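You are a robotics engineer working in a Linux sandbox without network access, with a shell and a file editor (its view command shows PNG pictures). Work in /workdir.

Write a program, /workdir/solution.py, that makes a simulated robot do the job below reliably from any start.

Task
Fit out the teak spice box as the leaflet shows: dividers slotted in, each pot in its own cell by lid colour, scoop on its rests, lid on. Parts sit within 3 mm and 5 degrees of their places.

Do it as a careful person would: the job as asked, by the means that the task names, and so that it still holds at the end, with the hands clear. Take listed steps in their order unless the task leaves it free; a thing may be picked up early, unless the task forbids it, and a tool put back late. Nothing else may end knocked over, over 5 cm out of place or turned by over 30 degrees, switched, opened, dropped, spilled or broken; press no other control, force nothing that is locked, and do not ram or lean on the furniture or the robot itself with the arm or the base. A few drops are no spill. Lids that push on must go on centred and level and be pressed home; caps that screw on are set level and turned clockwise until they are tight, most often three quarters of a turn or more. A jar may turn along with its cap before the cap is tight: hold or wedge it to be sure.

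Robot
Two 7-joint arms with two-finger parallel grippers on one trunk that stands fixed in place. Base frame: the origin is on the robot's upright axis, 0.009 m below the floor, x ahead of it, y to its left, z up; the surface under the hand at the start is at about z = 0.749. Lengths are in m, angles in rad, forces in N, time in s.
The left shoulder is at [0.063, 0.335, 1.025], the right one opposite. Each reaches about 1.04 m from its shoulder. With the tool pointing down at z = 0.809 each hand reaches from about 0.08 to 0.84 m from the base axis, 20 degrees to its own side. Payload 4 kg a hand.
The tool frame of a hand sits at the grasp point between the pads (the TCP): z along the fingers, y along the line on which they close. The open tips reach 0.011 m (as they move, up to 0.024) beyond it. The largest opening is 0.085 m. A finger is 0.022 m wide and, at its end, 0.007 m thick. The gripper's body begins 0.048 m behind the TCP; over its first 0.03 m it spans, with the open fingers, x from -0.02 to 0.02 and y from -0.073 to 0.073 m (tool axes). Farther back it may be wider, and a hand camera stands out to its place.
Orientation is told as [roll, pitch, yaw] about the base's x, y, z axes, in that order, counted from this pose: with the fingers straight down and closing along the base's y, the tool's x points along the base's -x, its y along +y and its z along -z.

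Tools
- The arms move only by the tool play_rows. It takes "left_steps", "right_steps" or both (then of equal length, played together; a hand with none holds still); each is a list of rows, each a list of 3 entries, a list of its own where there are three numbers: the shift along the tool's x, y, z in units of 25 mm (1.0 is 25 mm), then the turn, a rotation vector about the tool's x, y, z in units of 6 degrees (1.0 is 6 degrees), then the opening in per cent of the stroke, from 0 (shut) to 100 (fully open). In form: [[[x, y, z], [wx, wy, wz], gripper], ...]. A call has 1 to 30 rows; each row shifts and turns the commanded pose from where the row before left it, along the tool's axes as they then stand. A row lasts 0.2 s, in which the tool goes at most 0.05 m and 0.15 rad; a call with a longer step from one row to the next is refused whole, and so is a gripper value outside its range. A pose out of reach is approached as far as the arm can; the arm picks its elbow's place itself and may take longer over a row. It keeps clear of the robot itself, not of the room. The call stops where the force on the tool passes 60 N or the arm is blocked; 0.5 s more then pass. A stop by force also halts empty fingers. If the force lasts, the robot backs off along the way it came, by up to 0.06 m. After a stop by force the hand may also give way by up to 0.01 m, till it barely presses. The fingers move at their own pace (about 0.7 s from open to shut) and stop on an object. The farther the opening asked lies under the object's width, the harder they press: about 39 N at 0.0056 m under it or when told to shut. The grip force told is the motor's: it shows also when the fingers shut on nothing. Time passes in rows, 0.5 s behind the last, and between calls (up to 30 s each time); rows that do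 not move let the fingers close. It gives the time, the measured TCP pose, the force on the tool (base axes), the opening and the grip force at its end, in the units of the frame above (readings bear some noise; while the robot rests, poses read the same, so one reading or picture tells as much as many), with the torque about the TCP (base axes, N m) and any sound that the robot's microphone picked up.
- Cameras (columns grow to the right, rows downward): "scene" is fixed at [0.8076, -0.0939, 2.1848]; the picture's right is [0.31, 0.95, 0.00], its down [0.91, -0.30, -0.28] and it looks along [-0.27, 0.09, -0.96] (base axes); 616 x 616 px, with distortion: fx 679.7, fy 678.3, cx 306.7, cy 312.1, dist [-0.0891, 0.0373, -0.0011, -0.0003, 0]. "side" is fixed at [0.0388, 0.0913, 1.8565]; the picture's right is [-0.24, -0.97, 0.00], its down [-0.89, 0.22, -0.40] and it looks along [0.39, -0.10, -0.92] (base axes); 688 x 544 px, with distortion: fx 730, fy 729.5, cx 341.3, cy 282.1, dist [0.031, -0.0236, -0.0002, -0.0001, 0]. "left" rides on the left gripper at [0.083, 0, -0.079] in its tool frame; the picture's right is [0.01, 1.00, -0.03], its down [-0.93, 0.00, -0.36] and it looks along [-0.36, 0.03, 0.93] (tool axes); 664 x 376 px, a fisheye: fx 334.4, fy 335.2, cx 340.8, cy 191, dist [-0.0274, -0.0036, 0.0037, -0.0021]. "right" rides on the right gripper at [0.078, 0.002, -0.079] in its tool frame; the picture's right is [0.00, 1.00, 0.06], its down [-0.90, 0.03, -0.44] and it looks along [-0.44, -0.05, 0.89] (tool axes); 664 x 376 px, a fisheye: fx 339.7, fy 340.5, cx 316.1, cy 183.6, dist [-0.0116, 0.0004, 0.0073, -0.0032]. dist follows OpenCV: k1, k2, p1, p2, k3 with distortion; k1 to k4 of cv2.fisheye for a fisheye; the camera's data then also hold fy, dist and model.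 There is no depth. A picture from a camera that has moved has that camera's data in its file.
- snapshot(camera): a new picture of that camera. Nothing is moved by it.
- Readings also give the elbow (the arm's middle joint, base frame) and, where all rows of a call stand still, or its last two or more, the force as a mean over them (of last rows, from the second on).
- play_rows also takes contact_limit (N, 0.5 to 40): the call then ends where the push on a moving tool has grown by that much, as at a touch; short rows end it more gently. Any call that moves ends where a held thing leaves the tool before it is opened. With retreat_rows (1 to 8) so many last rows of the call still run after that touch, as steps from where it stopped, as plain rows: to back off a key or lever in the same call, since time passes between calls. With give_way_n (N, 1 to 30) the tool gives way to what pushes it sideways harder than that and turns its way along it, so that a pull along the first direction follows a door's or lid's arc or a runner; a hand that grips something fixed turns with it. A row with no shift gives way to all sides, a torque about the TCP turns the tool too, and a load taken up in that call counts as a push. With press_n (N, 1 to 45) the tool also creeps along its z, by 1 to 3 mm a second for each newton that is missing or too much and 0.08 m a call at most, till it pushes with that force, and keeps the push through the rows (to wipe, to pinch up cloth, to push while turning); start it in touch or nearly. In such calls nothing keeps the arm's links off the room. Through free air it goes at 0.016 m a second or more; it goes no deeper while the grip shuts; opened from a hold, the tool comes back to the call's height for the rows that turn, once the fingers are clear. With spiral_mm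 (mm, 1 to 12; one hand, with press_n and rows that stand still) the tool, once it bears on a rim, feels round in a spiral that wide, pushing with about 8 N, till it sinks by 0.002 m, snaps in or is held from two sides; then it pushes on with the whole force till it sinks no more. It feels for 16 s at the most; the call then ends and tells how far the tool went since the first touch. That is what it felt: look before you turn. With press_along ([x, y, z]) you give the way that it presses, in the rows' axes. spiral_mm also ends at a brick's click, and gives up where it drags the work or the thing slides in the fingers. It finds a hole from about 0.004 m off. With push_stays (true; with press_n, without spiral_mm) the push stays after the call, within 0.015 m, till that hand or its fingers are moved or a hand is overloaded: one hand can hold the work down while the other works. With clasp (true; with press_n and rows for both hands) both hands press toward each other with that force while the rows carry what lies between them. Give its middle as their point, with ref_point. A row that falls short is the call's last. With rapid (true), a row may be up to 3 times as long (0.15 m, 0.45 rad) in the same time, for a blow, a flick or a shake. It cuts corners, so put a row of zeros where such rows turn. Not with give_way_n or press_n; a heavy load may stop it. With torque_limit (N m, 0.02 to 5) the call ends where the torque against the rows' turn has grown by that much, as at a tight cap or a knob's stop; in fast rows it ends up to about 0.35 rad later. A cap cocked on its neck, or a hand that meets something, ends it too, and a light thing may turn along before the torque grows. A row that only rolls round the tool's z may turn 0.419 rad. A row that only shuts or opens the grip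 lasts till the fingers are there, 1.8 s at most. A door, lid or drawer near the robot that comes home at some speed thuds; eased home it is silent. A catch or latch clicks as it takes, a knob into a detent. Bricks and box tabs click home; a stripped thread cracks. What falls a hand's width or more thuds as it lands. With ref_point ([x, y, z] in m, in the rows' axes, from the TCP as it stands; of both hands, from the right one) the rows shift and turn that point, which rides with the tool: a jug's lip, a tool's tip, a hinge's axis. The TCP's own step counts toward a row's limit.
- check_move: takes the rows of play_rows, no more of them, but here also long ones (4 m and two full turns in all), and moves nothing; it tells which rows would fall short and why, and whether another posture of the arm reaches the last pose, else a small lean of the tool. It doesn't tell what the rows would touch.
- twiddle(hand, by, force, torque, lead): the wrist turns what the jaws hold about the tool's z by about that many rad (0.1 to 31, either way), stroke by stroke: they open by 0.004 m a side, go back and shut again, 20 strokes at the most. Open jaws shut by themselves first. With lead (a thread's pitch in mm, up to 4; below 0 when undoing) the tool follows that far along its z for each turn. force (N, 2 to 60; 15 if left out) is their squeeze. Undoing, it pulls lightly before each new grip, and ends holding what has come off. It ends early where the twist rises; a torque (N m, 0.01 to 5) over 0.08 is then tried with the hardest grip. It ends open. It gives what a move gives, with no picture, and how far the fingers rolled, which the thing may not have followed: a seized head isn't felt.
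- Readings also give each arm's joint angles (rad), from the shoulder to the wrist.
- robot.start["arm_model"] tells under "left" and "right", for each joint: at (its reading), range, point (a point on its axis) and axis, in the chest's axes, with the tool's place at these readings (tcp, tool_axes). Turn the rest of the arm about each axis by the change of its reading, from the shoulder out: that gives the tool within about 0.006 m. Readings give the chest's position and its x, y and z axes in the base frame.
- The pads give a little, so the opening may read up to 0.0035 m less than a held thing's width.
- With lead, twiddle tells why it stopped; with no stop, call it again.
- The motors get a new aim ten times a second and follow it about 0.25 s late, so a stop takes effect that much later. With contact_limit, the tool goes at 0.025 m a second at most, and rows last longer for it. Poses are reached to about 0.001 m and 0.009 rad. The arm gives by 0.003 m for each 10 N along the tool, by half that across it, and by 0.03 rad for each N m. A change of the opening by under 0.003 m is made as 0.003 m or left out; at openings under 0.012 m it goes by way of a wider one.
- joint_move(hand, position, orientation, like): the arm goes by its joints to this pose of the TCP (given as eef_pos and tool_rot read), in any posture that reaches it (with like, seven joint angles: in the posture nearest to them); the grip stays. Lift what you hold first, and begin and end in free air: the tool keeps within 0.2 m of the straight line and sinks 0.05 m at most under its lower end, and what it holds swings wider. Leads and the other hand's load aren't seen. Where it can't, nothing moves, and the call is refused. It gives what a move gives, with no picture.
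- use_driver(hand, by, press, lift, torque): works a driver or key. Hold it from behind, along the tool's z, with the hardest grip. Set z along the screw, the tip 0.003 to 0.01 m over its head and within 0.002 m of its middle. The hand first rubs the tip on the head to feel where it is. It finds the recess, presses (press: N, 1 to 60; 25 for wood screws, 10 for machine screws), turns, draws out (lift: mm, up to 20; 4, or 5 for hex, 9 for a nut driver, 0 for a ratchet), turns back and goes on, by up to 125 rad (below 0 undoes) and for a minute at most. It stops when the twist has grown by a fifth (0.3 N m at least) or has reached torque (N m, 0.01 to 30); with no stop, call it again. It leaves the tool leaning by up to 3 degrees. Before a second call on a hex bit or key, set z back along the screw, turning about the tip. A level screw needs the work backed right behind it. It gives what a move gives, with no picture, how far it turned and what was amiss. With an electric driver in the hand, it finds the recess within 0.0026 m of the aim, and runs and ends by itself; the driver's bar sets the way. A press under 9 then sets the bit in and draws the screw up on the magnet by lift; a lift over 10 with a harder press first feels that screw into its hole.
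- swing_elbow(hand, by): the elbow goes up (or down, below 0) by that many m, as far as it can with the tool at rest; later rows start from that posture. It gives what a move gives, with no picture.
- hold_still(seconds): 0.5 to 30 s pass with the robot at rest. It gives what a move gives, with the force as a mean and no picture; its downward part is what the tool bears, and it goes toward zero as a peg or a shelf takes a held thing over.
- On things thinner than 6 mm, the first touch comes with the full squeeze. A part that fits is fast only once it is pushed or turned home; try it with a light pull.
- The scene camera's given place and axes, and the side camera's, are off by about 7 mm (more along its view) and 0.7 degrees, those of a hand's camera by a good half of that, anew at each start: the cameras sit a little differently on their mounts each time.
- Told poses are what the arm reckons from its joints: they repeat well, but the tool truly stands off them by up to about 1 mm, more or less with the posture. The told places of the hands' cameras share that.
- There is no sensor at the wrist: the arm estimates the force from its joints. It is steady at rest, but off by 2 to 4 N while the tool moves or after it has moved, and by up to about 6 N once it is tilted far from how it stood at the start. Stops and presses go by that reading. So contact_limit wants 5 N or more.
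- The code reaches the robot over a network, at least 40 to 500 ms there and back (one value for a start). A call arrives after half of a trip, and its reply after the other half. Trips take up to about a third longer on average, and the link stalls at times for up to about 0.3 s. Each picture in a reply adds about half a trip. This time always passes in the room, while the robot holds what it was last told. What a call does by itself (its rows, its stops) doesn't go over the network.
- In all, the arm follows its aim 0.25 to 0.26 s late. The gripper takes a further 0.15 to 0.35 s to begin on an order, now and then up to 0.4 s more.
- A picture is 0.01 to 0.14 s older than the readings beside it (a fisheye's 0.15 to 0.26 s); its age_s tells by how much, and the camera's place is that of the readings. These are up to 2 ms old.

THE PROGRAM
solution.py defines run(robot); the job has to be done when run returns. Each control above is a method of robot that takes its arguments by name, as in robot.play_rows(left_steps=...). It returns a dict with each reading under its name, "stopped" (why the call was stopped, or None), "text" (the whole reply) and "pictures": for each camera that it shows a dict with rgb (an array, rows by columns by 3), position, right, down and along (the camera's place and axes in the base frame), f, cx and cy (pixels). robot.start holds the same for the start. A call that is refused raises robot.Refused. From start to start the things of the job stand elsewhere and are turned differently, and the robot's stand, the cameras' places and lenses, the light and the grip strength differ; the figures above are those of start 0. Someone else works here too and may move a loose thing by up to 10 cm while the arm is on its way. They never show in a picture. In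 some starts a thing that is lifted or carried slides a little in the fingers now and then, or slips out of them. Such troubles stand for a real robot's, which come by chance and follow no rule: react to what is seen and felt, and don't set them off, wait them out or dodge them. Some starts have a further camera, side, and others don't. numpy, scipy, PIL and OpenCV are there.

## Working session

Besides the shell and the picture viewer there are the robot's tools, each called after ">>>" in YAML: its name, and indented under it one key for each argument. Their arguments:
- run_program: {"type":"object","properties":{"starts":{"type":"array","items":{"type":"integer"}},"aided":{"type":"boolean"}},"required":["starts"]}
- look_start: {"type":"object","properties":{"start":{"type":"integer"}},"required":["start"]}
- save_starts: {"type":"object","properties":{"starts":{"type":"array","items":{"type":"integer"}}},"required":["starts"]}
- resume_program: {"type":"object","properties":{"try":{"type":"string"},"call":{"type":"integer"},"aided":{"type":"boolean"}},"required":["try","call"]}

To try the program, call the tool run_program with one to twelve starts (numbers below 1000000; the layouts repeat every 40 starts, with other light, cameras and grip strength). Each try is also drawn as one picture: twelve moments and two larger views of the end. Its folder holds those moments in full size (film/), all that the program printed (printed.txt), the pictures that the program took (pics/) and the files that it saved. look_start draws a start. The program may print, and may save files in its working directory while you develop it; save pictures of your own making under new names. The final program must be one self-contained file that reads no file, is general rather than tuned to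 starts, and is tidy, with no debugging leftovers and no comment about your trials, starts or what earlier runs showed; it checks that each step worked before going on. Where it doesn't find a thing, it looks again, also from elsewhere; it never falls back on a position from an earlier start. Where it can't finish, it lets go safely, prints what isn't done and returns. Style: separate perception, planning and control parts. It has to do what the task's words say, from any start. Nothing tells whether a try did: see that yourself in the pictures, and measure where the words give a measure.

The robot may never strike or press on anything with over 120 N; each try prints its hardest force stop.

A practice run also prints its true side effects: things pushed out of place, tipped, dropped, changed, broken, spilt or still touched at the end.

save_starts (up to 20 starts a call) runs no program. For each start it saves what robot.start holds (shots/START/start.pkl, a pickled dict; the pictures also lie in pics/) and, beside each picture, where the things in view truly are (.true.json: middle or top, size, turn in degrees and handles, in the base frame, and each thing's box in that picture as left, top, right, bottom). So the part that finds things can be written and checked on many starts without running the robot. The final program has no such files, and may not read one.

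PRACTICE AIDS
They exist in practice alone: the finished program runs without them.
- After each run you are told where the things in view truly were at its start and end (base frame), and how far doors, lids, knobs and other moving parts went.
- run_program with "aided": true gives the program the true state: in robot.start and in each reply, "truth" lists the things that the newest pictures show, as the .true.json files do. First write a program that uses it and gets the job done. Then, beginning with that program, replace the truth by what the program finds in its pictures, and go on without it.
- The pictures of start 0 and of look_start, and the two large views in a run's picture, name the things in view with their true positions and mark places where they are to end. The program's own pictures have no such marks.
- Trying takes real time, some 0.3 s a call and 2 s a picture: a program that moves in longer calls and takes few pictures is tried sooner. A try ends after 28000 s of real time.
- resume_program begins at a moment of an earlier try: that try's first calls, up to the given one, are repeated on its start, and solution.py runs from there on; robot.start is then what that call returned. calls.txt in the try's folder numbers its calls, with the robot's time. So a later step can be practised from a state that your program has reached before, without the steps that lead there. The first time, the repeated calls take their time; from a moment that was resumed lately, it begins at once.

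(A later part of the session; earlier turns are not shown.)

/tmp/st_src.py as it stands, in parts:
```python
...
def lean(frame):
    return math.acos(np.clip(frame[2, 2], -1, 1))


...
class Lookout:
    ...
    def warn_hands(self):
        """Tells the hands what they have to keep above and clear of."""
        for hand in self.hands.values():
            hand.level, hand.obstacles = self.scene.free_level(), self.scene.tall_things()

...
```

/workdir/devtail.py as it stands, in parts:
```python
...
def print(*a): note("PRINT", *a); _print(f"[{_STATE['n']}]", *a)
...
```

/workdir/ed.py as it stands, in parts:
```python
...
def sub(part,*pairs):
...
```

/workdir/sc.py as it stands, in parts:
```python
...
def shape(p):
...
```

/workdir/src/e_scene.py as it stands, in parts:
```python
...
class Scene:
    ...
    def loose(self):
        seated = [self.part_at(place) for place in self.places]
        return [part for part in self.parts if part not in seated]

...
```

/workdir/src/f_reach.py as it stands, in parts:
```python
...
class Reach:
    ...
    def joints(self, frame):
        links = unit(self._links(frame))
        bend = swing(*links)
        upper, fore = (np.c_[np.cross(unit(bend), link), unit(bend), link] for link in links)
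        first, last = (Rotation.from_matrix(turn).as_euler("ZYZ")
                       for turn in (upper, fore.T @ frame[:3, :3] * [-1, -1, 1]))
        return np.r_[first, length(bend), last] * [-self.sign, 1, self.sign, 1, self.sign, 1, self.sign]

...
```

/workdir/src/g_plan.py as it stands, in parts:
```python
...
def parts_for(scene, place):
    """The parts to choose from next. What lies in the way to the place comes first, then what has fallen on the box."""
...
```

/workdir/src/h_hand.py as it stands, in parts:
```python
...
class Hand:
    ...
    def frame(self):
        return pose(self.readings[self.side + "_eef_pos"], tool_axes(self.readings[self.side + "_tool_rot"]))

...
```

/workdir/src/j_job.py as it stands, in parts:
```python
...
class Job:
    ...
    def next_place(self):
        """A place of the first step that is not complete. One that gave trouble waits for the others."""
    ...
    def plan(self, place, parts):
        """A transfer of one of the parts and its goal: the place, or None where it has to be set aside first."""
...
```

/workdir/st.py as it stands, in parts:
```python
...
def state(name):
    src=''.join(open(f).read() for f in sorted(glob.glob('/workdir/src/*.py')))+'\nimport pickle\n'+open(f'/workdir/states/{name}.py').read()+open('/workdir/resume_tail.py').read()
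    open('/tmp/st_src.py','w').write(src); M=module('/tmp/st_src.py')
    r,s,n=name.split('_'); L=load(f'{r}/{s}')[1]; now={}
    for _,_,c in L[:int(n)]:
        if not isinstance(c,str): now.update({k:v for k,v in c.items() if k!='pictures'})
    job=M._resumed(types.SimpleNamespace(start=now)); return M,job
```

```bash
cd /workdir && cat src/j_job.py src/g_plan.py
```

```text
# ======================================================================================
# Control: the job
# ======================================================================================

class Handling:
    """Carries out one transfer of a part."""

    PROOF = 0.035       # the gain in support by which a part has to show that it slid in the fingers

    def __init__(self, lookout, transfer):
        self.lookout, self.scene, self.transfer, self.part = lookout, lookout.scene, transfer, transfer.part
        self.stance = transfer.take
        self.refuge = transfer.take.frame       # where the hand sets the part down if it cannot go on
        self.in_hand = self.grasped = inverse(self.stance.hold.frame)
        self.proof = self.PROOF if lean(self.part.frame) < 4 * DEG and transfer.meeting is None else 0.0

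    @property
    def hand(self):
        return self.lookout.hands[self.stance.side]

    @property
    def width(self):
        return self.stance.hold.width

    def check_hold(self, stopped=None):
        self.part.frame = self.hand.frame @ self.in_hand
        if not self.hand.holds(self.width):
            raise Mishap("it is not between the fingers")
        if stopped:
            raise Mishap(stopped)

    def check_arrival(self, hand, goal):
        if not hand.is_at(goal):
            raise Mishap("the hand does not get there")

    def note_grasp(self, stance):
        """The fingers have closed at about that stance, and have centred the part between them."""
        self.stance = stance
        offset = inverse(self.hand.frame) @ stance.frame
        offset[1, 3] = 0
        self.in_hand = self.grasped = offset @ inverse(stance.hold.frame)
        self.check_hold()

    def go_over(self):
        hand, over = self.hand, backed_off(self.stance.frame, 0.035)
        hand.opening = self.width + 2 * self.stance.gap
        if not hand.fly(raised(over, 0.035)):
            hand.move(over, step=0.02, rest=1)
        self.check_arrival(hand, over)

    def take(self):
        hand, stance = self.hand, self.stance
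        self.go_over()
        if hand.move(stance.frame, step=0.004, contact_limit=7) and not hand.is_at(stance.frame, 3 * MM):
            self.scene.bumps += Solids(hand.fingers().items[::3])
            raise Mishap("the fingers met something on their way down")
        self.scene.fumbles.append(self.width)
        hand.squeeze(self.width)
        self.note_grasp(stance)
        self.check_hold(hand.move(raised(hand.frame, 0.012), step=0.004))
        if is_level(stance.frame):
            self.check_hold(hand.move(backed_off(hand.frame, 0.035), step=0.01))
            self.refuge = refuge_for(self.scene, self.part, stance, hand.reach)
        self.scene.bumps, self.scene.fumbles = Solids(), []

    def load(self):
        return self.part.shape.solids.placed(self.in_hand, self.part.scale).skin()

    def carry(self, goal):
        self.check_hold(self.hand.fly(goal, self.load(), step=0.03))

    def hand_over(self):
        """Passes the part to the other hand in the air."""
        giver, taker, hold = self.hand, self.hand.partner, self.transfer.put.hold
        back = pose(-HANDOVER_RUN * EZ)
        giving, taking = self.transfer.meeting @ inverse(self.in_hand), self.transfer.meeting @ hold.frame
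        self.carry(giving @ back)
        taker.go_empty(taking @ back)
        taker.grip(hold.width + 2 * HANDOVER_GAP)
        self.check_hold(giver.move(giving @ back, giving, step=0.02, rest=1))
        self.check_arrival(giver, giving)
        self.find_in_hand([self.lookout.snap(hand) for hand in (giver, taker)], 0.0)
        taking = self.part.frame @ hold.frame
        if not taker.move(taking @ back, taking @ pose(-0.045 * EZ), step=0.02, rest=1):
            taker.move(taking, step=0.004, contact_limit=10)
        if taker.is_at(taking, 4 * MM):
            taker.squeeze(hold.width)
        passed = taker.holds(hold.width)
        leaver, keeper = (giver, taker) if passed else (taker, giver)
        leaver.grip((self.width if passed else hold.width) + 2 * HANDOVER_GAP)
        if passed:
            self.note_grasp(replace(self.transfer.put, frame=taking))
            self.refuge = refuge_for(self.scene, self.part, self.transfer.put, taker.reach)
        for hand in (leaver, keeper):
            hand.move(hand.frame @ back, step=0.015)
        leaver.park()
        self.check_hold(None if passed else "the other hand did not get hold of it")

    def find_box(self, views):
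        """Fits the box, and lets the watching camera give way to the one on the working hand."""
        scene, watching = self.scene, views[1]
        told, grid = watching.frame, self.part.shape not in DIVIDERS
        blockers = [other for other in scene.others(scene.box) if not (grid and other.shape in DIVIDERS)]
        for wide in (1, 4):
            box = scene.box_with_dividers() if grid else replace(scene.box)
            plays = [Play([box], (1.5 * wide, 1.5 * wide, 0.7), (0.05, 0.05, 0.4 * wide)), Play([watching], 0.7, 0.1)]
            if fit([box], views, plays, blockers, 10 + 5 * wide).support(box) > SURE[BOX]:
                scene.move_box(box.frame, self.part)
                return True
            watching.frame = told
        return False

    def find_in_hand(self, views, proof):
        hand, part, found = self.hand, self.part, []
        pads = inverse(self.grasped) @ pose((tip_reach(self.width) - 0.008) * EZ)
        for doubt, shift, turn, reach in ((0, 0.8, 0.4, 10), (proof, 2.5, 2.5, 20), (proof + 0.01, 9, 10, 44)):
            trial = replace(part, frame=hand.frame @ self.grasped)
            plays = [Play([trial], (shift, 0.4, shift), (0.5, turn, 0.4), pivot=pads)]
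            if part.shape is SCOOP:
                plays.append(Play([trial], 0, (0, 2 + turn, 0)))
            found.append((fit([trial], views, plays, self.scene.others(part), reach).support(trial) - doubt, trial))
        best = max(found, key=lambda item: item[0])
        if best[0] < 0.8 * SURE[part.shape]:
            raise Mishap("it is not seen between the fingers")
        part.frame, self.in_hand = best[1].frame, inverse(hand.frame) @ best[1].frame
        if best is not found[0]:
            self.grasped = self.in_hand

    def measure(self, proof):
        """Sees where the box is and how the part lies in the fingers."""
        hand = self.hand
        if not hand.partner.faces(self.part.middle):
            self.lookout.watch(hand, hand.frame, self.part)
        views = [self.lookout.snap(hand.partner), self.lookout.snap(hand)][::-1]
        self.check_hold()
        if not self.find_box(views) and not self.scene.seek_box(views, self.part):
            raise Mishap("the box is not seen where it was")
        self.find_in_hand(views, proof)

    def seat(self, place):
        """The tool's frame with the part in its place."""
        return nearest_twin(place.frame(self.scene.box), self.part) @ inverse(self.in_hand)

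    def line_up(self, place, proof):
        hand, height = self.hand, place.hover(self.part.scale)
        for _ in range(4):
            goal = raised(self.seat(place), height)
            self.check_hold(hand.move(goal, step=0.02, rest=1))
            self.check_arrival(hand, goal)
            self.measure(proof)
            shift, turn = separation(hand.frame, raised(self.seat(place), height))
            if shift < 3 * MM and turn < 2 * DEG:
                return

    def sinking(self, frame, gap=0.0):
        """How far the finger tips would have to rise from the tool's frame to be clear of the box's rim."""
        tips = carry(frame, finger_skin(self.width + 2 * gap))[:, 2].min()
        return self.scene.box.points(RIM * EZ)[2] + 0.3 * MM - tips

    def insert(self, place):
        hand, entry = self.hand, place.entry * self.part.scale * MM + 0.004
        if place.shape in (SCOOP, LID):     # these are lined up lower than the tops of the pots
            self.measure(self.proof)
        for attempt, aside in enumerate((0 * EX, 0 * EX, EX, -EX, EY, -EY)):
            self.line_up(place, 0.0 if attempt == 1 else self.proof)
            seat = pose(1.5 * MM * self.scene.box.frame[:3, :3] @ aside) @ self.seat(place)
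            heights = np.arange(self.sinking(seat) if place.drop else -2 * MM, entry, 2 * MM)[::-1]
            self.check_hold(hand.move(at_height(seat, hand.frame[2, 3] - 0.002)))
            if not hand.move(raised(seat, entry), step=0.005, contact_limit=8):
                hand.play([raised(seat, height) for height in heights], contact_limit=8)
            self.check_hold()
            height = (hand.frame - seat)[2, 3]
            if height < 10 * MM if self.part.shape is POT else height < place.drop + 3.5 * MM and self.is_home(place):
                return
        raise Mishap("it does not go in")

    def is_home(self, place):
        self.measure(self.PROOF)
        home = replace(self.part, frame=nearest_twin(place.frame(self.scene.box), self.part))
        return length(self.part.core() - home.core()).max() < place.drop + 2.5 * MM

    def press_home(self):
        self.hand.play([self.hand.frame] * 8, press_n=20, press_along=(-self.hand.frame[2, :3]).tolist())

    def set_down(self, frame):
        """Lowers the part at the tool's frame until it touches."""
        if not self.hand.move(raised(frame, 0.025), step=0.02, rest=1):
            self.hand.move(raised(frame, -3 * MM), step=0.002, contact_limit=7)
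        self.part.frame = self.hand.frame @ self.in_hand

    def let_go(self, gap):
        self.hand.grip(max(self.width + 2 * gap, 0.0125))
        over = backed_off(self.hand.frame, 0.03)
        self.hand.move(over, step=0.01)
        self.hand.move(raised(over, 0.04), rest=1)

    def look_back(self):
        """Sees how the part lies now that it is free."""
        views = [self.lookout.snap(hand) for hand in (self.hand.partner, self.hand)]
        if not all(self.scene.track(self.part, views, (1.5, 1.5, 1.0)) for _ in range(2)):
            raise Mishap("it is not seen in its place")

    def misfit(self, place):
        """How far the scoop is shifted along its rests, and how far it is rolled."""
        return difference(inverse(place.frame(self.scene.box)) @ self.part.frame, pose())[1::3]

    def turn_back(self, place, shift, turn, aside):
        """Slides and turns the scoop a little, with finger tips that stand on the box's rim and just reach its handle.

        It is let go in touch with its rests, as it would spin in dropping. Tells whether the tips kept hold of it."""
        hand, home, gap = self.hand, place.frame(self.scene.box), 2.5 * MM
        now = home @ pose(shift * EY)
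        start = now @ turned(turn / 2 * EY) @ raised(self.stance.hold.frame, place.drop)
        hand.opening = self.width + 2 * gap
        hand.move(raised(start, 0.006), step=0.02, rest=1)
        hand.move(raised(start, -0.012), step=0.002, contact_limit=6)
        if -MM < self.sinking(hand.frame, gap) < 3 * MM:
            hand.squeeze(self.width)
        if hand.holds(self.width):
            end = home @ pose(aside * EX) @ turned(-turn * EY) @ inverse(now) @ hand.frame
            hand.move(raised(end, 0.003), rest=1)
            hand.move(raised(end, -0.01), step=0.002, contact_limit=6)
        held = hand.holds(self.width)
        self.let_go(gap)
        return held

    def set_right(self, place):
        """Turns a scoop that lies rolled on its rests upright, step by step.

        Let go beside the middle of their notches, it rolls on. So what a turn misses corrects the aim of the next."""
        self.go_over()
        aside, most = 0.0, 11 * DEG
        for _ in range(20):
            if self.scene.is_on_rests(self.part) and not self.scene.part_at(place):
                shift, roll = self.misfit(place)
                turn = np.clip(roll, -most, most)
                held = self.turn_back(place, shift, turn, aside)
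                self.look_back()
                missed = math.remainder(self.misfit(place)[1] - roll + turn, 2 * math.pi)
                if held:
                    aside = np.clip(aside + missed * self.width / 6, -1.3 * MM, 1.3 * MM)
                else:
                    most *= 0.8

    def break_off(self):
        """Ends the transfer safely: a part that is still held is set down."""
        if self.hand.holds(self.width):
            self.hand.fly(self.refuge, self.load(), step=0.03)
            self.part.frame = self.hand.frame @ self.in_hand
        if self.hand.holds(self.width):
            self.set_down(self.refuge)
        self.let_go(self.stance.gap)

    def deliver(self, place):
        """Brings the part into the place; without one, to the spare place that the transfer names."""
        try:
            self.take()
            if self.transfer.meeting is not None:
                self.hand_over()
            self.carry(self.transfer.put.frame)
            if place:
                self.insert(place)
            else:
                self.set_down(self.transfer.put.frame)
        except Mishap:
            self.break_off()
            raise
        if place and place.shape is LID:
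            self.press_home()
        self.let_go(self.transfer.put.gap)
        if place:
            if place.drop:
                self.part.frame = nearest_twin(place.frame(self.scene.box), self.part)
            self.look_back()


class Job:
    ATTEMPTS = 9

    def __init__(self, robot):
        readings = dict(robot.start)
        self.hands = {side: Hand(robot, side, readings) for side in ("right", "left")}
        self.hands["left"].partner, self.hands["right"].partner = self.hands.values()
        self.lookout = Lookout(robot, self.hands)
        self.attempts = collections.Counter()
        self.focus = None       # the part that is being dealt with

    @property
    def scene(self):
        return self.lookout.scene

    def work(self):
        self.lookout.get_bearings()
        self.scene.places = places(self.lookout.read_leaflet())
        self.lookout.survey_mats()
        while self.pending():
            self.attempt(self.next_place())

    def pending(self):
        """The places still to be filled. A scoop that stays rolled on its rests does not hold up the lid for ever."""
        resting = any(map(self.scene.is_on_rests, self.scene.parts))
        return [place for place in self.scene.empty_places()
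                if not (place.shape is SCOOP and resting and self.attempts[place] > 3)]

    def next_place(self):
        """A place of the first step that is not complete. One that gave trouble waits for the others."""
        pending = self.pending()
        step = [place for place in pending if place.shape is pending[0].shape]
        place = min(step, key=lambda one: self.attempts[one] // 3)
        if self.attempts[place] >= self.ATTEMPTS:
            raise Mishap(f"the {place.title} could not be fitted")
        return place

    def attempt(self, place):
        self.focus = None
        self.attempts[place] += 1 if parts_for(self.scene, place) else 3
< truncated lines 319-494 >
...ross(0, along, roll, 4.5), 2 * HANDLE_RADIUS, 20, (spin,))
                for along, roll, spin in itertools.product((-5, 3, -20, 54), range(-180, 180, 10), (0, 180))]
    alongs = (0, 10, -10, 18, -18, 21, -21, 31, -31, 48, -48)
    by_faces = [Grip((along / 22) ** 2 + (2 - depth) / 12, across(15, along, roll, depth), 2 * DIVIDER_HALF, 40)
                for along, roll, depth in itertools.product(alongs, (0, 180), (2, -3, -6))]
    by_faces += [Grip((along / 22) ** 2 + 2, across(15, along, roll, 14.3), 2 * DIVIDER_HALF, 20)
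                 for along, roll in itertools.product(alongs, (0, 180))]
    by_edges = [Grip((along / 30) ** 2 + (5 - depth) / 2 + tilt / 15,
                     across(15, along, roll, depth), DIVIDER_HEIGHT, tilt)
                for along, roll, depth, tilt in itertools.product(alongs, (90, 270), (5, 2.5, 1.5), (0, 30))]
    return by_faces + by_edges


@dataclass
class Hold:
    """The tool's frame in a part's, and the part's width between the fingers."""
    cost: float
    frame: np.ndarray
    width: float


@functools.cache
def holds(shape, scale):
    """All ways to hold a part of the shape, the best first."""
    found = []
    for grip in grips(shape):
        spot, width = pose(grip.spot[:3, 3] * scale * MM, grip.spot[:3, :3]), grip.width * scale * MM
        for spin, tilt in itertools.product(grip.spins, range(-grip.most_tilt, grip.most_tilt + 1, 10)):
            axes = pointing_down(spin * DEG, tilt * DEG)
            tips = 8 * MM * abs(math.sin(tilt * DEG)) * EZ + 6 * MM * axes[:, 2] * [1, 1, 0]
            frame = spot @ pose(tips - tip_reach(width) * axes[:, 2], axes)
            found.append(Hold(grip.cost + (tilt / 35) ** 2, frame, width))
    return sorted(found, key=lambda hold: hold.cost)


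@functools.cache
def finger_skin(opening):
    return finger_solids(opening).skin()


def is_level(frame):
    """Whether the tool comes from the side rather than from above."""
    return frame[2, 2] > -0.45


def backed_off(frame, distance):
    """The tool's frame drawn back as nearly upward as the planes of its pads allow, or else out from under the sill."""
    if is_level(frame):
        return frame @ pose(-(distance + SILL_DEPTH * MM) * EZ)
    return pose(distance * unit(EZ - frame[2, 1] * frame[:3, 1])) @ frame


@dataclass
class Stance:
    """A frame of one hand's tool at a part, with the gap that each finger leaves to it when open."""
    cost: float
    side: str = ""
    hold: Hold = None
    frame: np.ndarray = None
    gap: float = 0.0


@dataclass
class Transfer:
    """A part's way from where it lies to a goal. If it changes hands, the meeting is its frame at that moment."""
    cost: float
    part: Thing = None
    take: Stance = None
    put: Stance = None
    meeting: np.ndarray = None


class GraspPlanner:
    """Chooses how one hand takes a part and puts it down, by the arm's ease and the room round the fingers."""

    GAPS = np.array([12, 9, 6, 4, 2.5]) * MM
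    LIFT = 0.09
    WRIST = WRIST_SOLIDS.skin()

    def __init__(self, scene, part, side, reach):
        self.part, self.side, self.reach = part, side, reach
        self.obstacles, self.nook = solids_of(scene.others(part)) + scene.fixtures(), scene.nook()
        self.at_sill = self.nook.distance(part.core()).min() < 0.04
        on_table = self.at_sill or (part.lowest() < scene.table + 4 * MM and part.middle[2] < scene.table + 13 * MM)
        self.ground = scene.table + (0 if on_table else MAT) + (1.5 * MM if part.shape is SCOOP else 0)
        self.holds, self.fumbles = holds(part.shape, part.scale), scene.fumbles

    def improve(self, best, goals, surcharge):
        """A transfer by this hand to one of the goals that costs less than the best so far, or else that one."""
        for hold in self.holds:
            cost = hold.cost + surcharge
            if cost >= best.cost:
                break
            put = self.put(hold, goals, best.cost - cost)
            if put.frame is None:
                continue
            take = self.take(hold, best.cost - cost - put.cost, put.frame)
            if cost + take.cost + put.cost < best.cost:
                best = Transfer(cost + take.cost + put.cost, self.part, take, put)
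        return best

    def put(self, hold, goals, limit=math.inf):
        frames = np.reshape(goals, (-1, 4, 4)) @ hold.frame
        if self.part.shape is SCOOP:        # only upright pads get close enough to its rests
            frames = frames[np.abs(frames[:, 2, 1]) < 0.05]
        return self._best_stance([Stance(0, self.side, hold, frame) for frame in frames], limit, 3.5 * MM, None)

    def take(self, hold, limit=math.inf, onward=None):
        part = self.part
        starts = twins(part.frame, POT) if part.shape is POT else [part.frame]
        options = [Stance(0, self.side, hold, start @ hold.frame) for start in starts]
        if part.shape in DIVIDERS and abs(part.frame[2, 0] * part.frame[2, 2]) > 0.05:
            options += self._askew(options[0])
        doubt = 4 * self.fumbles.count(hold.width) if not is_standing(part) else 0
        best = self._best_stance(options, limit - doubt, 6 * MM, onward)
        return replace(best, cost=best.cost + doubt)

    def _askew(self, square):
        """Further stances at a leaning divider, which the fingers set right or stand up as they close."""
        part, hold = self.part, square.hold
        slant, pads = math.atan(part.frame[2, 0] / part.frame[2, 2]), (tip_reach(hold.width) - 0.004) * EZ
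        is_flat, pivot = abs(slant) > 72 * DEG, pose(carry(square.frame, pads))
        skews = (10, 19, 28) if hold.width < 0.01 else (9,) if is_flat else ()
        options = [replace(square, cost=(skew / 14) ** 2,
                           frame=pivot @ turned(sign * skew * DEG * part.frame[:3, 1]) @ inverse(pivot) @ square.frame)
                   for skew, sign in itertools.product(skews, SIGNS)]
        stood, spread = part.rolled(slant), 0.45 * DIVIDER_HEIGHT * MM * abs(math.sin(slant))
        frame = raised(stood.frame, part.lowest() - stood.lowest()) @ hold.frame
        if not is_flat and carry(frame, pads)[2] < part.middle[2]:
            options.append(replace(square, cost=0.5, frame=frame, gap=spread))
        return options

    def _best_stance(self, options, limit, wanted_room, onward):
        best = Stance(math.inf)
        efforts = [(option.cost + self._effort(option.frame, onward), option) for option in options]
        for effort, option in sorted(efforts, key=lambda item: item[0]):
            if not effort < min(best.cost, limit):
                break
            room, gap = self._room(option, wanted_room)
            cost = effort + 8 * max(0.0, 1 - room / wanted_room) ** 2 if room > -MM else math.inf
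            if cost < best.cost:
                best = replace(option, cost=cost, gap=option.gap + gap)
        return best

    def _effort(self, frame, onward):
        if frame[2, 2] > -0.15 or (is_level(frame) and not self.at_sill):
            return math.inf
        reach, yaw = self.reach, self.reach.split(frame)[0]
        roll = yaw - reach.bearing(reach.wrist(frame)) + math.pi
        spin = 0.0 if onward is None else yaw - reach.split(onward)[0]
        strain = max(reach.strain(frame), reach.strain(raised(backed_off(frame, 0), self.LIFT)))
        toward_partner = max(0.0, reach.sign * frame[1, 2])
        return 2 * strain + 0.1 * roll ** 2 + 0.04 * spin ** 2 + (1 + frame[2, 2]) + 2 * toward_partner

    def _room(self, stance, wanted):
        """The least room on either side of the fingers, with the further gap that makes it largest."""
        frame, width, obstacles = stance.frame, stance.hold.width + 2 * stance.gap, self.obstacles
        if stance.cost:
            obstacles += self.part.solids()
        if not is_level(frame):
            obstacles += self.nook
        best, wrist = (-math.inf, 0.0), carry(frame, self.WRIST)
        around = min(obstacles.near(frame[:3, 3], 0.2).distance(wrist).min(),
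                     wrist[:, 2].min() - self.ground - 0.015) / 2
        close = obstacles.near(frame[:3, 3], 0.08)
        sinking = tip_reach(stance.hold.width) * frame[2, 2]
        for gap in self.GAPS[(self.GAPS <= 2 * wanted) & (width + 2 * self.GAPS < STROKE)]:
            skin = carry(frame, finger_skin(width + 2 * gap))
            lowest = skin[:, 2].min() + sinking - tip_reach(width + 2 * gap) * frame[2, 2]
            if best[0] < min(gap, wanted, around) and lowest > self.ground - 0.6 * MM:
                best = max(best, (min(gap, around, close.distance(skin).min()), gap))
        return best


def hands_fit(first, second):
    """Whether two hands can share a part with these holds, and each draw back from it."""
    relative = inverse(first.frame) @ second.frame
    bodies = np.array([(0, 0, -0.065), (0, 0, -0.12), (0.075, 0, -0.09)])
    if gap_between(bodies, carry(relative, bodies)) < 0.1:
        return False
    solids = WRIST_SOLIDS + finger_solids(first.width + 2 * HANDOVER_GAP)
    fingers, wrist = carry(relative, finger_skin(second.width + 2 * HANDOVER_GAP)), carry(relative, GraspPlanner.WRIST)
    shifts = [0 * EZ, 0.02 * EZ, 0.04 * EZ, -0.02 * relative[:3, 2], -0.04 * relative[:3, 2]]
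    return all(solids.distance(fingers + shift).min() > 0.008 and solids.distance(wrist + shift).min() > 0.014
               for shift in shifts)


def best_meeting(planners, stances, level):
    """Where above the level a part is passed between the hands most easily: (cost, the part's frame)."""
    part, tools = planners[0].part, [stance.hold.frame for stance in stances]
    across = unit(sum(planner.reach.sign * tool[:3, 2] for planner, tool in zip(planners, tools)))
    centred = turned(swing(across + 1e-6, -EY)) @ pose(-(tools[0] + tools[1])[:3, 3] / 2)
    skin = np.vstack([part.shape.solids.skin() * part.scale] + [carry(tool, OPEN_HAND) for tool in tools])
    best = (math.inf, None)
    for spin, yaw, roll in itertools.product(range(0, 360, 15), (0, -25, 25), (0, -20, 20)):
        frame = pose(0.44 * EX) @ turned(np.array([roll, 0, yaw]) * DEG) @ turned(spin * DEG * EY) @ centred
        frame = raised(frame, level - carry(frame, skin)[:, 2].min())
        if all((frame @ tool)[2, 2] < 0.1 for tool in tools):
            cost = sum(planner.reach.strain(frame @ tool @ pose(back * EZ)) + (frame @ tool)[2, 2] / 2 + 0.5
                       for planner, tool in zip(planners, tools) for back in (0, -HANDOVER_RUN))
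            best = min(best, (cost + (abs(yaw) + abs(roll)) / 100, frame), key=lambda option: option[0])
    return best


def improve_by_handover(best, giver, taker, goals, level):
    """A transfer in which the part changes hands in the air, if that costs less than the best so far."""
    takes = [stance for stance in map(giver.take, giver.holds) if stance.hold]
    puts = [stance for stance in (taker.put(hold, goals) for hold in taker.holds if takes) if stance.hold]
    if giver.part.shape is POT:
        puts = [replace(put, hold=replace(put.hold, frame=turned(spin * DEG * EZ) @ put.hold.frame))
                for put in puts for spin in range(0, 360, 90)]
    pairs = sorted(((HANDOVER_COST + take.cost + take.hold.cost + put.cost + put.hold.cost, take, put)
                    for take, put in itertools.product(takes, puts)), key=lambda pair: pair[0])
    fitting = (pair for pair in pairs if pair[0] < best.cost and hands_fit(pair[1].hold, pair[2].hold))
    for cost, take, put in itertools.islice(fitting, 24):
        strain, meeting = best_meeting((giver, taker), (take, put), level)
        if cost + strain < best.cost:
            best = Transfer(cost + strain, giver.part, take, put, meeting)
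    return best


def plan_transfer(scene, reaches, parts, goals):
    """The easiest way to bring one of the parts to one of the goals, or None."""
    planners = [[GraspPlanner(scene, part, side, reach) for side, reach in reaches.items()] for part in parts]
    crossings = [(1.2 * (planner.reach.sign * (planner.part.middle - scene.box.middle)[1] < 0), planner)
                 for planner in itertools.chain(*planners)]
    best = Transfer(math.inf)
    for crossing, planner in sorted(crossings, key=lambda item: item[0]):
        best = planner.improve(best, goals, crossing)
    for pair in planners:
        is_settled = best.cost <= HANDOVER_COST or (best.part and is_standing(best.part))
        if pair[0].part.shape in (POT, *DIVIDERS) and not is_settled:
            for giver, taker in itertools.permutations(pair):
                best = improve_by_handover(best, giver, taker, goals, scene.table + 0.12)
    return best if best.part else None


def plan_touch(scene, reaches, parts, goals):
    """A transfer that stays where it is: the easiest upright hold on a part that lies about at a goal."""
    planners = [GraspPlanner(scene, part, side, reach) for part in parts for side, reach in reaches.items()]
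    best = Transfer(math.inf)
    for planner in planners:
        for hold in planner.holds:
            stance = planner.put(hold, goals[:1], best.cost)
            cost = stance.cost + hold.cost + 10 * abs(hold.frame[2, 0])
            if cost < best.cost:
                best = Transfer(cost, planner.part, stance, stance)
    return best if best.part else None


def parts_for(scene, place):
    """The parts to choose from next. What lies in the way to the place comes first, then what has fallen on the box."""
    seat = twins(place.frame(scene.box), place.shape)[0]
    way = solids_of(Thing(place.shape, raised(seat, height), scene.box.scale) for height in (0, 0.025, 0.05))
    suitable = [part for part in scene.loose() if place.suits(part)]
    strangers = [part for part in scene.loose()
                 if part not in suitable and way.distance(part.solids().skin()).min() < 0]
    return strangers[:1] or [part for part in suitable if scene.is_in_box(part)] or suitable


def spare_places(scene, part):
    """Free places where such parts were laid out: the part's poses standing there, then lying there as it does now."""
    others = solids_of(scene.others())
    free = [home for home in scene.homes if home.shape is part.shape and lean(home.frame) < 3 * DEG
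            and others.distance(home.solids().skin()).min() > 0]
    standing = [twin for home in free for twin in twins(home.frame, part.shape)]
    foot = np.r_[part.middle[:2], part.lowest()]
    lying = [pose([*home.middle[:2], home.lowest()], rotation(turn * DEG * EZ)) @ pose(-foot) @ part.frame
             for home in free for turn in range(0, 360, 30) if part.shape is POT]
    return standing, lying


def refuge_for(scene, part, stance, reach):
    """A frame at which the hand could set the part down, holding it as in that stance."""
    planner = GraspPlanner(scene, part, stance.side, reach)
    spares = (planner.put(stance.hold, goals) for goals in spare_places(scene, part))
    return next((spare for spare in spares if spare.hold), stance).frame
```

```bash
cd /workdir && cat t2.py st.py ed.py mkres.py resume_tail.py devtail.py; ls states | tail -30
```

```text
from st import *
import time
np.set_printoptions(precision=3,suppress=True)
for name in sys.argv[1:]:
    M,job=state(name); sc=job.scene; place=job.next_place(); t=time.time()
    try:
        T,g=job.plan(place,M.parts_for(sc,place)); print(name,place.title,round(T.cost,2),bool(g),T.meeting is not None)
        for s in (T.take,T.put): print('  ',s.side,round(s.cost,2),'gap',round(s.gap*1e3,1),'w',round(s.hold.width*1e3),'z',s.frame[:3,2],(s.hold.frame[:3,3]*1e3).round(),job.hands[s.side].reach.joints(s.frame).round(2))
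    except M.Mishap as e: print(name,e)
    print(round(time.time()-t),'s')
"""load a saved state with the current source"""
from rp import *
def state(name):
    src=''.join(open(f).read() for f in sorted(glob.glob('/workdir/src/*.py')))+'\nimport pickle\n'+open(f'/workdir/states/{name}.py').read()+open('/workdir/resume_tail.py').read()
    open('/tmp/st_src.py','w').write(src); M=module('/tmp/st_src.py')
    r,s,n=name.split('_'); L=load(f'{r}/{s}')[1]; now={}
    for _,_,c in L[:int(n)]:
        if not isinstance(c,str): now.update({k:v for k,v in c.items() if k!='pictures'})
    job=M._resumed(types.SimpleNamespace(start=now)); return M,job
import glob
def sub(part,*pairs):
    p=glob.glob(f'/workdir/src/{part}_*.py')[0] if len(part)==1 else '/workdir/'+part; s=open(p).read()
    for a,b in zip(pairs[::2],pairs[1::2]):
        if isinstance(a,tuple):
            assert s.count(a[0])==1,(part,a[0],s.count(a[0])); i=s.index(a[0]); j=s.index(a[1],i+1) if a[1] else len(s); s=s[:i]+b+s[j:]
        else:
            assert s.count(a)==1,(part,a,s.count(a)); s=s.replace(a,b)
    open(p,'w').write(s)
"""python mkres.py STATE[:until] ...: a resume build that picks the state by the hands' places"""
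from rp import *
out=''.join(open(f).read() for f in sorted(glob.glob('src/*.py')))+open('devtail.py').read()+'\n_ALL = []\n'
for a in sys.argv[1:]:
    name,*u=a.split(':'); r,s,n=name.split('_'); now={}; L=load(f'{r}/{s}')[1][:int(n)]
    for _,_,c in L:
        if not isinstance(c,str): now.update(c)
    last=max(i for i,(k,_,c) in enumerate(L) if k!='snapshot' and not isinstance(c,str))+1
    out+=open(f'states/{name}.py').read()+f"_ALL.append(({[float(x) for x in [*now['left_eef_pos'],*now['right_eef_pos']]]}, _BLOB, {(u or [None])[0]!r}))\n"
    print(name,'resume at',last)
out+=open('resume_tail.py').read().replace("    import base64\n","    import base64\n    _, _BLOB, _STATE['until'] = min(_ALL, key=lambda a: length(np.r_[robot.start['left_eef_pos'], robot.start['right_eef_pos']] - a[0])); _STATE['most'] = 330 if _STATE['until'] else 1400\n")
open('solution.py','w').write(out)
def _resumed(robot):
    import base64
    D = pickle.loads(base64.b64decode(_BLOB)); now = dict(robot.start); robot.start = D["start"]; job = Job(robot)
    S = {s.kind: s for s in (BOX, POT, SCOOP, LID, LEAFLET, SHORT, LONG)}; T = lambda t: Thing(S[t[0]], *t[1:])
    sc = job.lookout.scene = Scene(T(D["box"])); sc.leaflet = T(D["leaflet"]); sc.places = places(D["colours"])
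    for k in ("parts", "homes", "lost"): setattr(sc, k, [T(t) for t in D[k]])
    for k, h in job.hands.items(): h.correction, h.reach.fence, h.opening = D["hands"][k]; h.readings.update(now)
    job.lookout.warn_hands(); return job
def _run(robot):
    job = _resumed(robot)
    try:
        while job.pending(): job.attempt(job.next_place())
    except Mishap as m: print(m)
    job.finish()


# ---- development only
import pickle, time, traceback
_run, _LOG, _OUT, _STATE = run, [], [], {"n": 0, "t": 0}
np.set_printoptions(precision=2, suppress=True, linewidth=200)
def note(*a): _OUT.append(f"[{_STATE['n']} {_STATE['t']:.0f}s] " + " ".join(str(x) for x in a))
_print = print
def print(*a): note("PRINT", *a); _print(f"[{_STATE['n']}]", *a)
def _d(a, b): return difference(a, b) / np.r_[[MM] * 3, [DEG] * 3]
class _Rec:
    def __init__(self, robot): self.robot, self.start, self.Refused = robot, robot.start, robot.Refused
    def __getattr__(self, name):
        def call(**kw):
            _STATE["n"] += 1
            try: r = getattr(self.robot, name)(**kw)
            except self.Refused as e:
                _LOG.append((name, kw, str(e))); note("REFUSED", name, e); raise
            c = dict(r); c["pictures"] = {k: {**p, "rgb": cv2.imencode(".png", np.asarray(p["rgb"]))[1]} for k, p in (r.get("pictures") or {}).items()} if not _STATE.get("replay") else {}
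            _LOG.append((name, kw, c)); _STATE["t"] = r.get("time_s", _STATE["t"])
            if r.get("stopped"): note("STOP", r["stopped"][:150], [(s, r[s + "_force"]) for s in ("left", "right") if s + "_steps" in kw])
            if "left_elbow" in r: _STATE["elbow"] = max(_STATE.get("elbow", (0, 0)), (r["left_elbow"][1] * (_STATE["n"] > 6), _STATE["n"]))
            for l in r.get("text", "").split("\n"):
                if any(w in l for w in ("leant", "out of reach", "sound", "heard", "thud")): note("TEXT", l[:150])
            return r
        return call
def _wrap(owner, name, after):
    f = getattr(owner, name) if not isinstance(owner, dict) else owner[name]
    def g(*a, **k):
        pre = after(*a, **k); next(pre); r = None
        try:
            r = f(*a, **k); return r
        finally:
            try: pre.send(r)
            except StopIteration: pass
    if isinstance(owner, dict): owner[name] = g
    else: setattr(owner, name, g)
_FITS = []
def _a(things, views, plays, others=(), reach=12):
    f0 = things[0].frame; m = yield
    _STATE["fit"] = f"{things[0].shape.kind} sup {m.support(things[0]):.2f} " + " ".join(f"{m.support(things[0], v):.2f}/{len(m.found(things[0], v))}" for v in views)
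    _FITS.append((_STATE["n"], replace(things[0]), views, [replace(o) for o in others], m.support(things[0]))) if _STATE.get("keep") else None
    if _STATE.get("loud"): note("   fit", _STATE["fit"], "moved", _d(things[0].frame, f0))
_wrap(globals(), "fit", _a)
def _a(box, views):
    r = yield
    note("calibrate", box.frame[:3, 3] / MM, round(heading(box.frame[:3, 0]) / DEG, 2), round(box.scale, 4), _STATE["fit"], r and {k: _d(v, pose()) for k, v in r.items()})
_wrap(globals(), "calibrate", _a)
def _a(colours):
    r = yield
    if len(colours) == 12: note("colours", *r[0], round(r[1]))
_wrap(globals(), "name_colours", _a)
def _a(self, views):
    r = yield
    note("leaflet", r, _STATE["fit"])
_wrap(Scene, "find_leaflet", _a)
def _a(self, thing, views, *a):
    f0 = thing.frame; r = yield
    note("track", thing.label, r, _STATE["fit"], "moved", _d(thing.frame, f0))
_wrap(Scene, "track", _a)
def _a(self, part, *a):
    r = yield
    part.merit = r[0]
_wrap(Scene, "_examine", _a)
def _desc(part): return f"{part.shape.kind} {getattr(part, 'merit', 0):.2f} {getattr(part, 'info', '')} {np.round(part.middle / MM, 1)} lean {lean(part.frame) / DEG:.1f} x {part.frame[:3, 0]} z {part.frame[:3, 2]}"
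def _a(self, part, views):
    yield
    note("add", _desc(part), part.label, part.colour)
_wrap(Scene, "_add", _a)
def _a(self, part):
    note("lose", part.shape.kind, part.label); yield
_wrap(Scene, "lose", _a)
def _a(self, *a):
    r = yield
    for part in r: note("lead", _desc(part))
_wrap(Scene, "leads", _a)
def _a(self, *a):
    r = yield
    note("seek_box", r, self.box.frame[:3, 3] / MM)
_wrap(Scene, "seek_box", _a)
def _a(self, centre, *a):
    note("survey", centre, "cpu", round(time.process_time())); yield
_wrap(Lookout, "survey", _a)
def _a(self, point, shape, *a):
    note("inspect", point, shape.kind); yield
_wrap(Lookout, "inspect", _a)
def _a(self, *a, **k):
    _STATE["loud"] = 1; yield
    _STATE["loud"] = 0
_wrap(Handling, "find_box", _a); _wrap(Handling, "find_in_hand", _a)
def _a(self):
    t = self.transfer
    def tell(st):
        yaw, slant = self.lookout.hands[st.side].reach.split(st.frame)
        return f"{st.side} cost {st.cost:.2f} gap {st.gap / MM} yaw {yaw / DEG:.0f} tilt {length(slant) / DEG:.0f} hold {st.hold.frame[:3, 3] / MM}"
    note(f"take cost {t.cost:.2f}:", tell(t.take), "->", tell(t.put), "" if t.meeting is None else f"MEETING {t.meeting[:3, 3]}")
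    yield
_wrap(Handling, "take", _a)
def _a(self, stance):
    yield
    note("  width", round(self.hand.width / MM, 1), "of", round(self.width / MM, 1), "err", _d(self.hand.frame, stance.frame), "force", self.hand.readings[self.hand.side + "_force"])
_wrap(Handling, "note_grasp", _a)
def _a(self, place):
    yield
    note("  inserted", _d(self.hand.frame, self.seat(place)), "force", self.hand.readings[self.hand.side + "_force"], "width", round(self.hand.width / MM, 1))
_wrap(Handling, "insert", _a)
def _a(self, *goals, **k):
    r = yield
    e = separation(self.frame, goals[-1])
    if not r and (e[0] > 0.0045 or e[1] > 0.02): note("  SHORT", self.side, _d(self.frame, goals[-1]), goals[-1][:3, 3], np.array(self.readings[self.side + "_joint angles"]))
_wrap(Hand, "move", _a)
def _a(self, place):
    note("=====", place.title); yield
    p = self.scene.part_at(place)
    note("  RESULT", place.title, p and _d(p.frame, nearest_twin(place.frame(self.scene.box), p)))
    if _STATE.get("until") == place.title and p or _STATE["n"] > _STATE.get("most", 1400): raise Mishap("dev stop")
_wrap(Job, "attempt", _a)
def run(robot):
    t0, c0 = time.time(), time.process_time()
    try: _run(_Rec(robot))
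    except Exception: print(traceback.format_exc()[-900:])
    if not _STATE.get("replay"):
        if "truth" in robot.start:
            for c in robot.start["pictures"]:
                if c in ("scene", "side"): _Rec(robot).snapshot(camera=c)
        print("real", round(time.time() - t0), "cpu", round(time.process_time() - c0), "elbow", _STATE.get("elbow"))
        pickle.dump((dict(robot.start), _LOG), open("log.pkl", "wb")); open("notes.txt", "w").write("\n".join(_OUT) + "\n")
def _a(self, place, shift, turn, aside):
    r0 = self.misfit(place)[1]; r = yield
    note(f"TURN roll {r0 / DEG:.1f} by {-turn / DEG:.1f} shift {shift / MM:.1f} aside {aside / MM:.1f}", r)
_wrap(Handling, "turn_back", _a)
def _a(self):
    if self.scene and self.scene.places and self.scene.part_at(self.scene.places[-1]) and self.scene.of_shape(SCOOP) and not _STATE.get("replay"):
        sc = self.scene; p = replace(sc.of_shape(SCOOP)[0]); f = sc.places[-2].frame(sc.box); before = _d(inverse(f) @ p.frame, pose())
        views = self.lookout.look_round(p.points((0, -50, 0)), [(0.24, yaw, 0) for yaw in (90, -90)]); keep = sc.parts
        sc.parts = [q for q in keep if q.shape is not SCOOP]; ok = [sc.track(p, views, (1.5, 1.5, 1.0)) for _ in range(2)]; sc.parts = keep
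        note("FINAL scoop", ok, before, _d(inverse(f) @ p.frame, pose()))
    yield
_wrap(Job, "finish", _a)
026_180_558.py
026_193_453.py
031_237_194.py
033_245_203.py
033_245_641.py
033_249_173.py
033_251_125.py
```

```bash
cd /workdir && sed -n 315,400p src/j_job.py; sed -n 1,100p src/g_plan.py
```

```text
    def attempt(self, place):
        self.focus = None
        self.attempts[place] += 1 if parts_for(self.scene, place) else 3
        try:
            self.fill(place)
        except Mishap as mishap:
            print(f"{place.title}: {mishap}")
            if self.focus in self.scene.parts:
                self.scene.lose(self.focus)
            self.lookout.search(place, self.focus)

    def fill(self, place):
        self.lookout.warn_hands()
        if place.shape is SCOOP and self.attempts[place] == 1:
            self.lookout.check_pots()
            self.inspect_scoop()
        transfer, goal = self.prepare(place)
        handling = Handling(self.lookout, transfer)
        if goal and self.scene.is_on_rests(transfer.part):
            handling.set_right(goal)
        else:
            handling.deliver(goal)
        if goal and not self.scene.part_at(goal) and not self.scene.is_on_rests(transfer.part):
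            raise Mishap("it does not sit in its place")

    def inspect_scoop(self):
        """How far the scoop is rolled on its round handle shows only from close by."""
        for self.focus in self.scene.of_shape(SCOOP):
            self.scene.lose(self.focus)
            self.lookout.inspect(self.focus.middle, SCOOP)

    def plan(self, place, parts):
        """A transfer of one of the parts and its goal: the place, or None where it has to be set aside first."""
        if not parts:
            raise Mishap("it was not found")
        self.focus, reaches = parts[0], {side: hand.reach for side, hand in self.hands.items()}
        seats = twins(raised(place.frame(self.scene.box), place.drop), place.shape)
        planner = plan_touch if self.scene.is_on_rests(parts[0]) else plan_transfer
        transfer = place.suits(parts[0]) and planner(self.scene, reaches, parts, seats)
        if transfer:
            return transfer, place
        for goals in spare_places(self.scene, parts[0]):
            transfer = plan_transfer(self.scene, reaches, parts[:1], goals)
            if transfer:
                return transfer, None
        self.scene.bumps = Solids()
        raise Mishap("there is no way to take it")

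    def prepare(self, place):
        """Chooses a part for the place, and plans its transfer from a fresh close look."""
        transfer, goal = self.plan(place, parts_for(self.scene, place))
        hand, self.focus = self.hands[transfer.take.side], transfer.part
        if goal and transfer.meeting is None:
            over = raised(transfer.put.frame, place.hover(self.focus.scale))
            self.lookout.watch(hand, over, replace(self.focus, frame=over @ inverse(transfer.put.hold.frame)))
        else:
            hand.partner.park()
        view = self.lookout.look_closely(hand, self.focus, hand.reach.split(transfer.take.frame)[0])
        if not self.scene.track(self.focus, [view]):
            raise Mishap("it is no longer where it was")
        return self.plan(place, [self.focus])

    def finish(self):
        if self.scene:
            for hand in self.hands.values():
                hand.park()
        if not self.scene or not self.scene.places:
            print("not done: everything")
        elif self.scene.empty_places():
            print("not done: " + ", ".join(place.title for place in self.scene.empty_places()))
        else:
            print("the spice box is fitted out")


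def run(robot):
    job = Job(robot)
    try:
        job.work()
    except Mishap as mishap:
        print(mishap)
    job.finish()


# ======================================================================================
# Planning: places and grasps
# ======================================================================================

HANDOVER_COST = 3.0
HANDOVER_GAP = 8 * MM       # between the part and each open finger
HANDOVER_RUN = 0.1          # of the straight way by which a hand comes and goes
ROUND_ABOUT = {POT: EZ, SCOOP: EY}


@dataclass(eq=False)
class Place:
    """Where a part belongs in the box, and how far above that it starts to enter (mm at scale 1)."""
    shape: Shape
    position: tuple
    entry: float
    title: str
    label: str = ""
    drop: float = 0.0       # how far above it the fingers have to let go

    def frame(self, box):
        return pose(box.points(self.position), box.frame[:3, :3])

    def hover(self, scale):
        """How far above it a part is held while it is lined up."""
        return (POT_HEIGHT if self.shape is POT else self.entry) * scale * MM + 0.012

    def suits(self, part):
        return part.shape is self.shape and part.label == self.label

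    def has(self, part, box):
        """Whether the part sits here."""
        if not self.suits(part):
            return False
        if self.shape is SCOOP:
            home, aside, turn = replace(part, frame=self.frame(box)), 2.5, 3
        else:       # once these are down in their places, walls hold them closer than pictures tell
            home, aside, turn = replace(part, frame=nearest_twin(self.frame(box), part)), 4, 8
        change = difference(part.frame, home.frame)
        corners = self.shape.edges[:, :3] / MM
        rise = np.abs(part.points(corners) - home.points(corners))[:, 2].max()
        return length(change[:2]) < aside * MM and rise < 6 * MM and length(change[3:]) < turn * DEG


def places(colours):
    """The leaflet's steps in their order."""
    shorts = [Place(SHORT, (GRID_X, y, FLOOR), RIM - FLOOR, f"{name} short divider")
              for name, y in (("right", -PITCH), ("middle", 0), ("left", PITCH))]
    longs = [Place(LONG, (GRID_X + x, 0, FLOOR), RIM - FLOOR, f"{name} long divider")
             for name, x in (("back", PITCH / 2), ("front", -PITCH / 2))]
    pots = [Place(POT, (GRID_X + (1 - row) * PITCH, (column - 1.5) * PITCH, FLOOR), RIM - FLOOR, f"{name} pot", name)
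            for (row, column), name in zip(itertools.product(range(3), range(4)), colours)]
    return shorts + longs + pots + [Place(SCOOP, (TROUGH_X, 0, SCOOP_AXIS_Z), 8, "scoop", drop=5 * MM),
                                    Place(LID, (0, 0, LEDGE), RIM - LEDGE, "lid")]


def twins(frame, shape):
    """The poses in which a part of the shape goes into a place. The scoop can be turned upright once it is there."""
    turns = {POT: range(0, 360, 15), SHORT: (90, 270), SCOOP: range(0, 360, 10)}.get(shape, (0, 180))
    return [frame @ turned(turn * DEG * ROUND_ABOUT.get(shape, EZ)) for turn in turns]


def nearest_twin(frame, part):
    if part.shape in ROUND_ABOUT:
        axes, axis = part.frame[:3, :3], ROUND_ABOUT[part.shape]
        return pose(frame[:3, 3], rotation(swing(axes @ axis, frame[:3, :3] @ axis)) @ axes)
    return min(twins(frame, part.shape), key=lambda twin: separation(twin, part.frame)[1])


@dataclass
class Grip:
    """A spot on a part for the finger tips (mm at scale 1). The hand comes down its z and closes along its y."""
    cost: float
    spot: np.ndarray
    width: float
    most_tilt: int
    spins: tuple = (0, 180)


def grips(shape):
    if shape is LID:
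        return [Grip(0, pose((KNOB_TOP - 21) * EZ), 2 * KNOB_RADIUS, 30, range(0, 360, 30))]
    if shape is POT:
        side, ends = turned(90 * DEG * EY), turned(90 * DEG * EY) @ turned(90 * DEG * EZ)
        return [Grip(0, pose((POT_HEIGHT - 16) * EZ), 2 * CAP_RADIUS, 50, (0,)),
                Grip(0, pose((-12, 0, 17)) @ side, 2 * POT_RADIUS, 30),
                Grip(0, pose(22 * EZ) @ turned(math.pi * EY), 2 * POT_RADIUS, 40, (0,)),
                Grip(3, pose((-10, 0, POT_HEIGHT / 2)) @ ends, POT_HEIGHT, 0),
                *(Grip(4, pose((short, 14, POT_HEIGHT / 2)) @ ends, POT_HEIGHT, 10) for short in (-2, 3))]

    def across(height, along, roll, depth):
        return pose((0, along, height)) @ turned(roll * DEG * EY) @ pose(-depth * EZ) @ turned(90 * DEG * EZ)

    if shape is SCOOP:
        return [Grip(abs(along + 5) / 20 + abs(roll) / 40 + spin / 90,
                     across(0, along, roll, 4.5), 2 * HANDLE_RADIUS, 20, (spin,))
                for along, roll, spin in itertools.product((-5, 3, -20, 54), range(-180, 180, 10), (0, 180))]
    alongs = (0, 10, -10, 18, -18, 21, -21, 31, -31, 48, -48)
```

```bash
cd /workdir && python - <<'E'
from ed import sub
sub('i','(0.05, 0.56), (0.3, 0.42)','(0.08, 0.66), (0.3, 0.42)')
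E
timeout 550 python - <<'E'
from st import *
np.set_printoptions(precision=3,suppress=True)
for n in ('033_245_641','033_245_203'):
    M,job=state(n); sc=job.scene
    print(n, sc.box.middle, sc.table, sc.left_edge, job.next_place().title)
    for p in sc.loose(): print('  ',p.shape.kind,p.label,p.middle,round(M.lean(p.frame)/M.DEG))
    print('lost',[(p.label,p.middle) for p in sc.lost])
E
```

```text
033_245_641 [0.648 0.016 0.754] 0.7489195214151153 0.6960888485318185 red pot
   lid  [ 0.728 -0.285  0.802] 0
   scoop  [0.518 0.319 0.771] 1
lost [('red', array([0.727, 0.671, 0.774]))]
033_245_203 [0.647 0.016 0.753] 0.7484017482362231 0.6964987841524566 red pot
   lid  [ 0.728 -0.285  0.802] 0
   pot grey [0.573 0.362 0.789] 0
   pot yellow [0.734 0.28  0.788] 1
   pot purple [0.667 0.29  0.789] 1
   pot orange [0.655 0.218 0.788] 1
   pot teal [0.586 0.194 0.789] 1
   pot white [0.573 0.298 0.789] 1
   pot pink [0.588 0.461 0.788] 0
   pot green [0.655 0.429 0.787] 1
   pot black [0.649 0.352 0.789] 1
   pot brown [0.757 0.21  0.787] 1
   scoop  [0.518 0.319 0.773] 2
lost [('red', array([0.719, 0.459, 0.864]))]
```

```bash
cd /workdir && cat > t10.py <<'E'
from st import *
import time
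np.set_printoptions(precision=3,suppress=True)
M,job=state('033_245_641'); sc=job.scene
p=sc.lost.pop(); sc.parts.append(p); job.lookout.warn_hands()
place=job.next_place(); t=time.time()
print(p.frame)
try:
    T,g=job.plan(place,M.parts_for(sc,place)); print(place.title,round(T.cost,2),bool(g),T.meeting is not None)
    for s in (T.take,T.put): print('  ',s.side,round(s.cost,2),'gap',round(s.gap*1e3,1),'w',round(s.hold.width*1e3),'z',s.frame[:3,2],'x',s.frame[:3,0],s.frame[:3,3],(s.hold.frame[:3,3]*1e3).round(),job.hands[s.side].reach.joints(s.frame).round(2))
except M.Mishap as e: print(e)
print(round(time.time()-t),'s')
E
timeout 550 python t10.py
```

```text
[[-0.014 -0.481 -0.877  0.753]
 [-0.012 -0.877  0.481  0.656]
 [-1.     0.017  0.007  0.774]
 [ 0.     0.     0.     1.   ]]
red pot 14.36 False True
   left 5.27 gap 12.0 w 61 z [ 0.43   0.79  -0.438] x [0.216 0.381 0.899] [0.718 0.655 0.795] [23. 16. 30.] [ 0.12  1.18  0.45  1.53  1.77  0.56 -2.75]
   right 0.53 gap 6.0 w 50 z [ 0.754  0.434 -0.492] x [0.425 0.248 0.871] [0.64  0.347 0.782] [ -0. -11.  24.] [ 1.01  1.3  -0.    0.98  1.87  0.44 -2.15]
10 s
```

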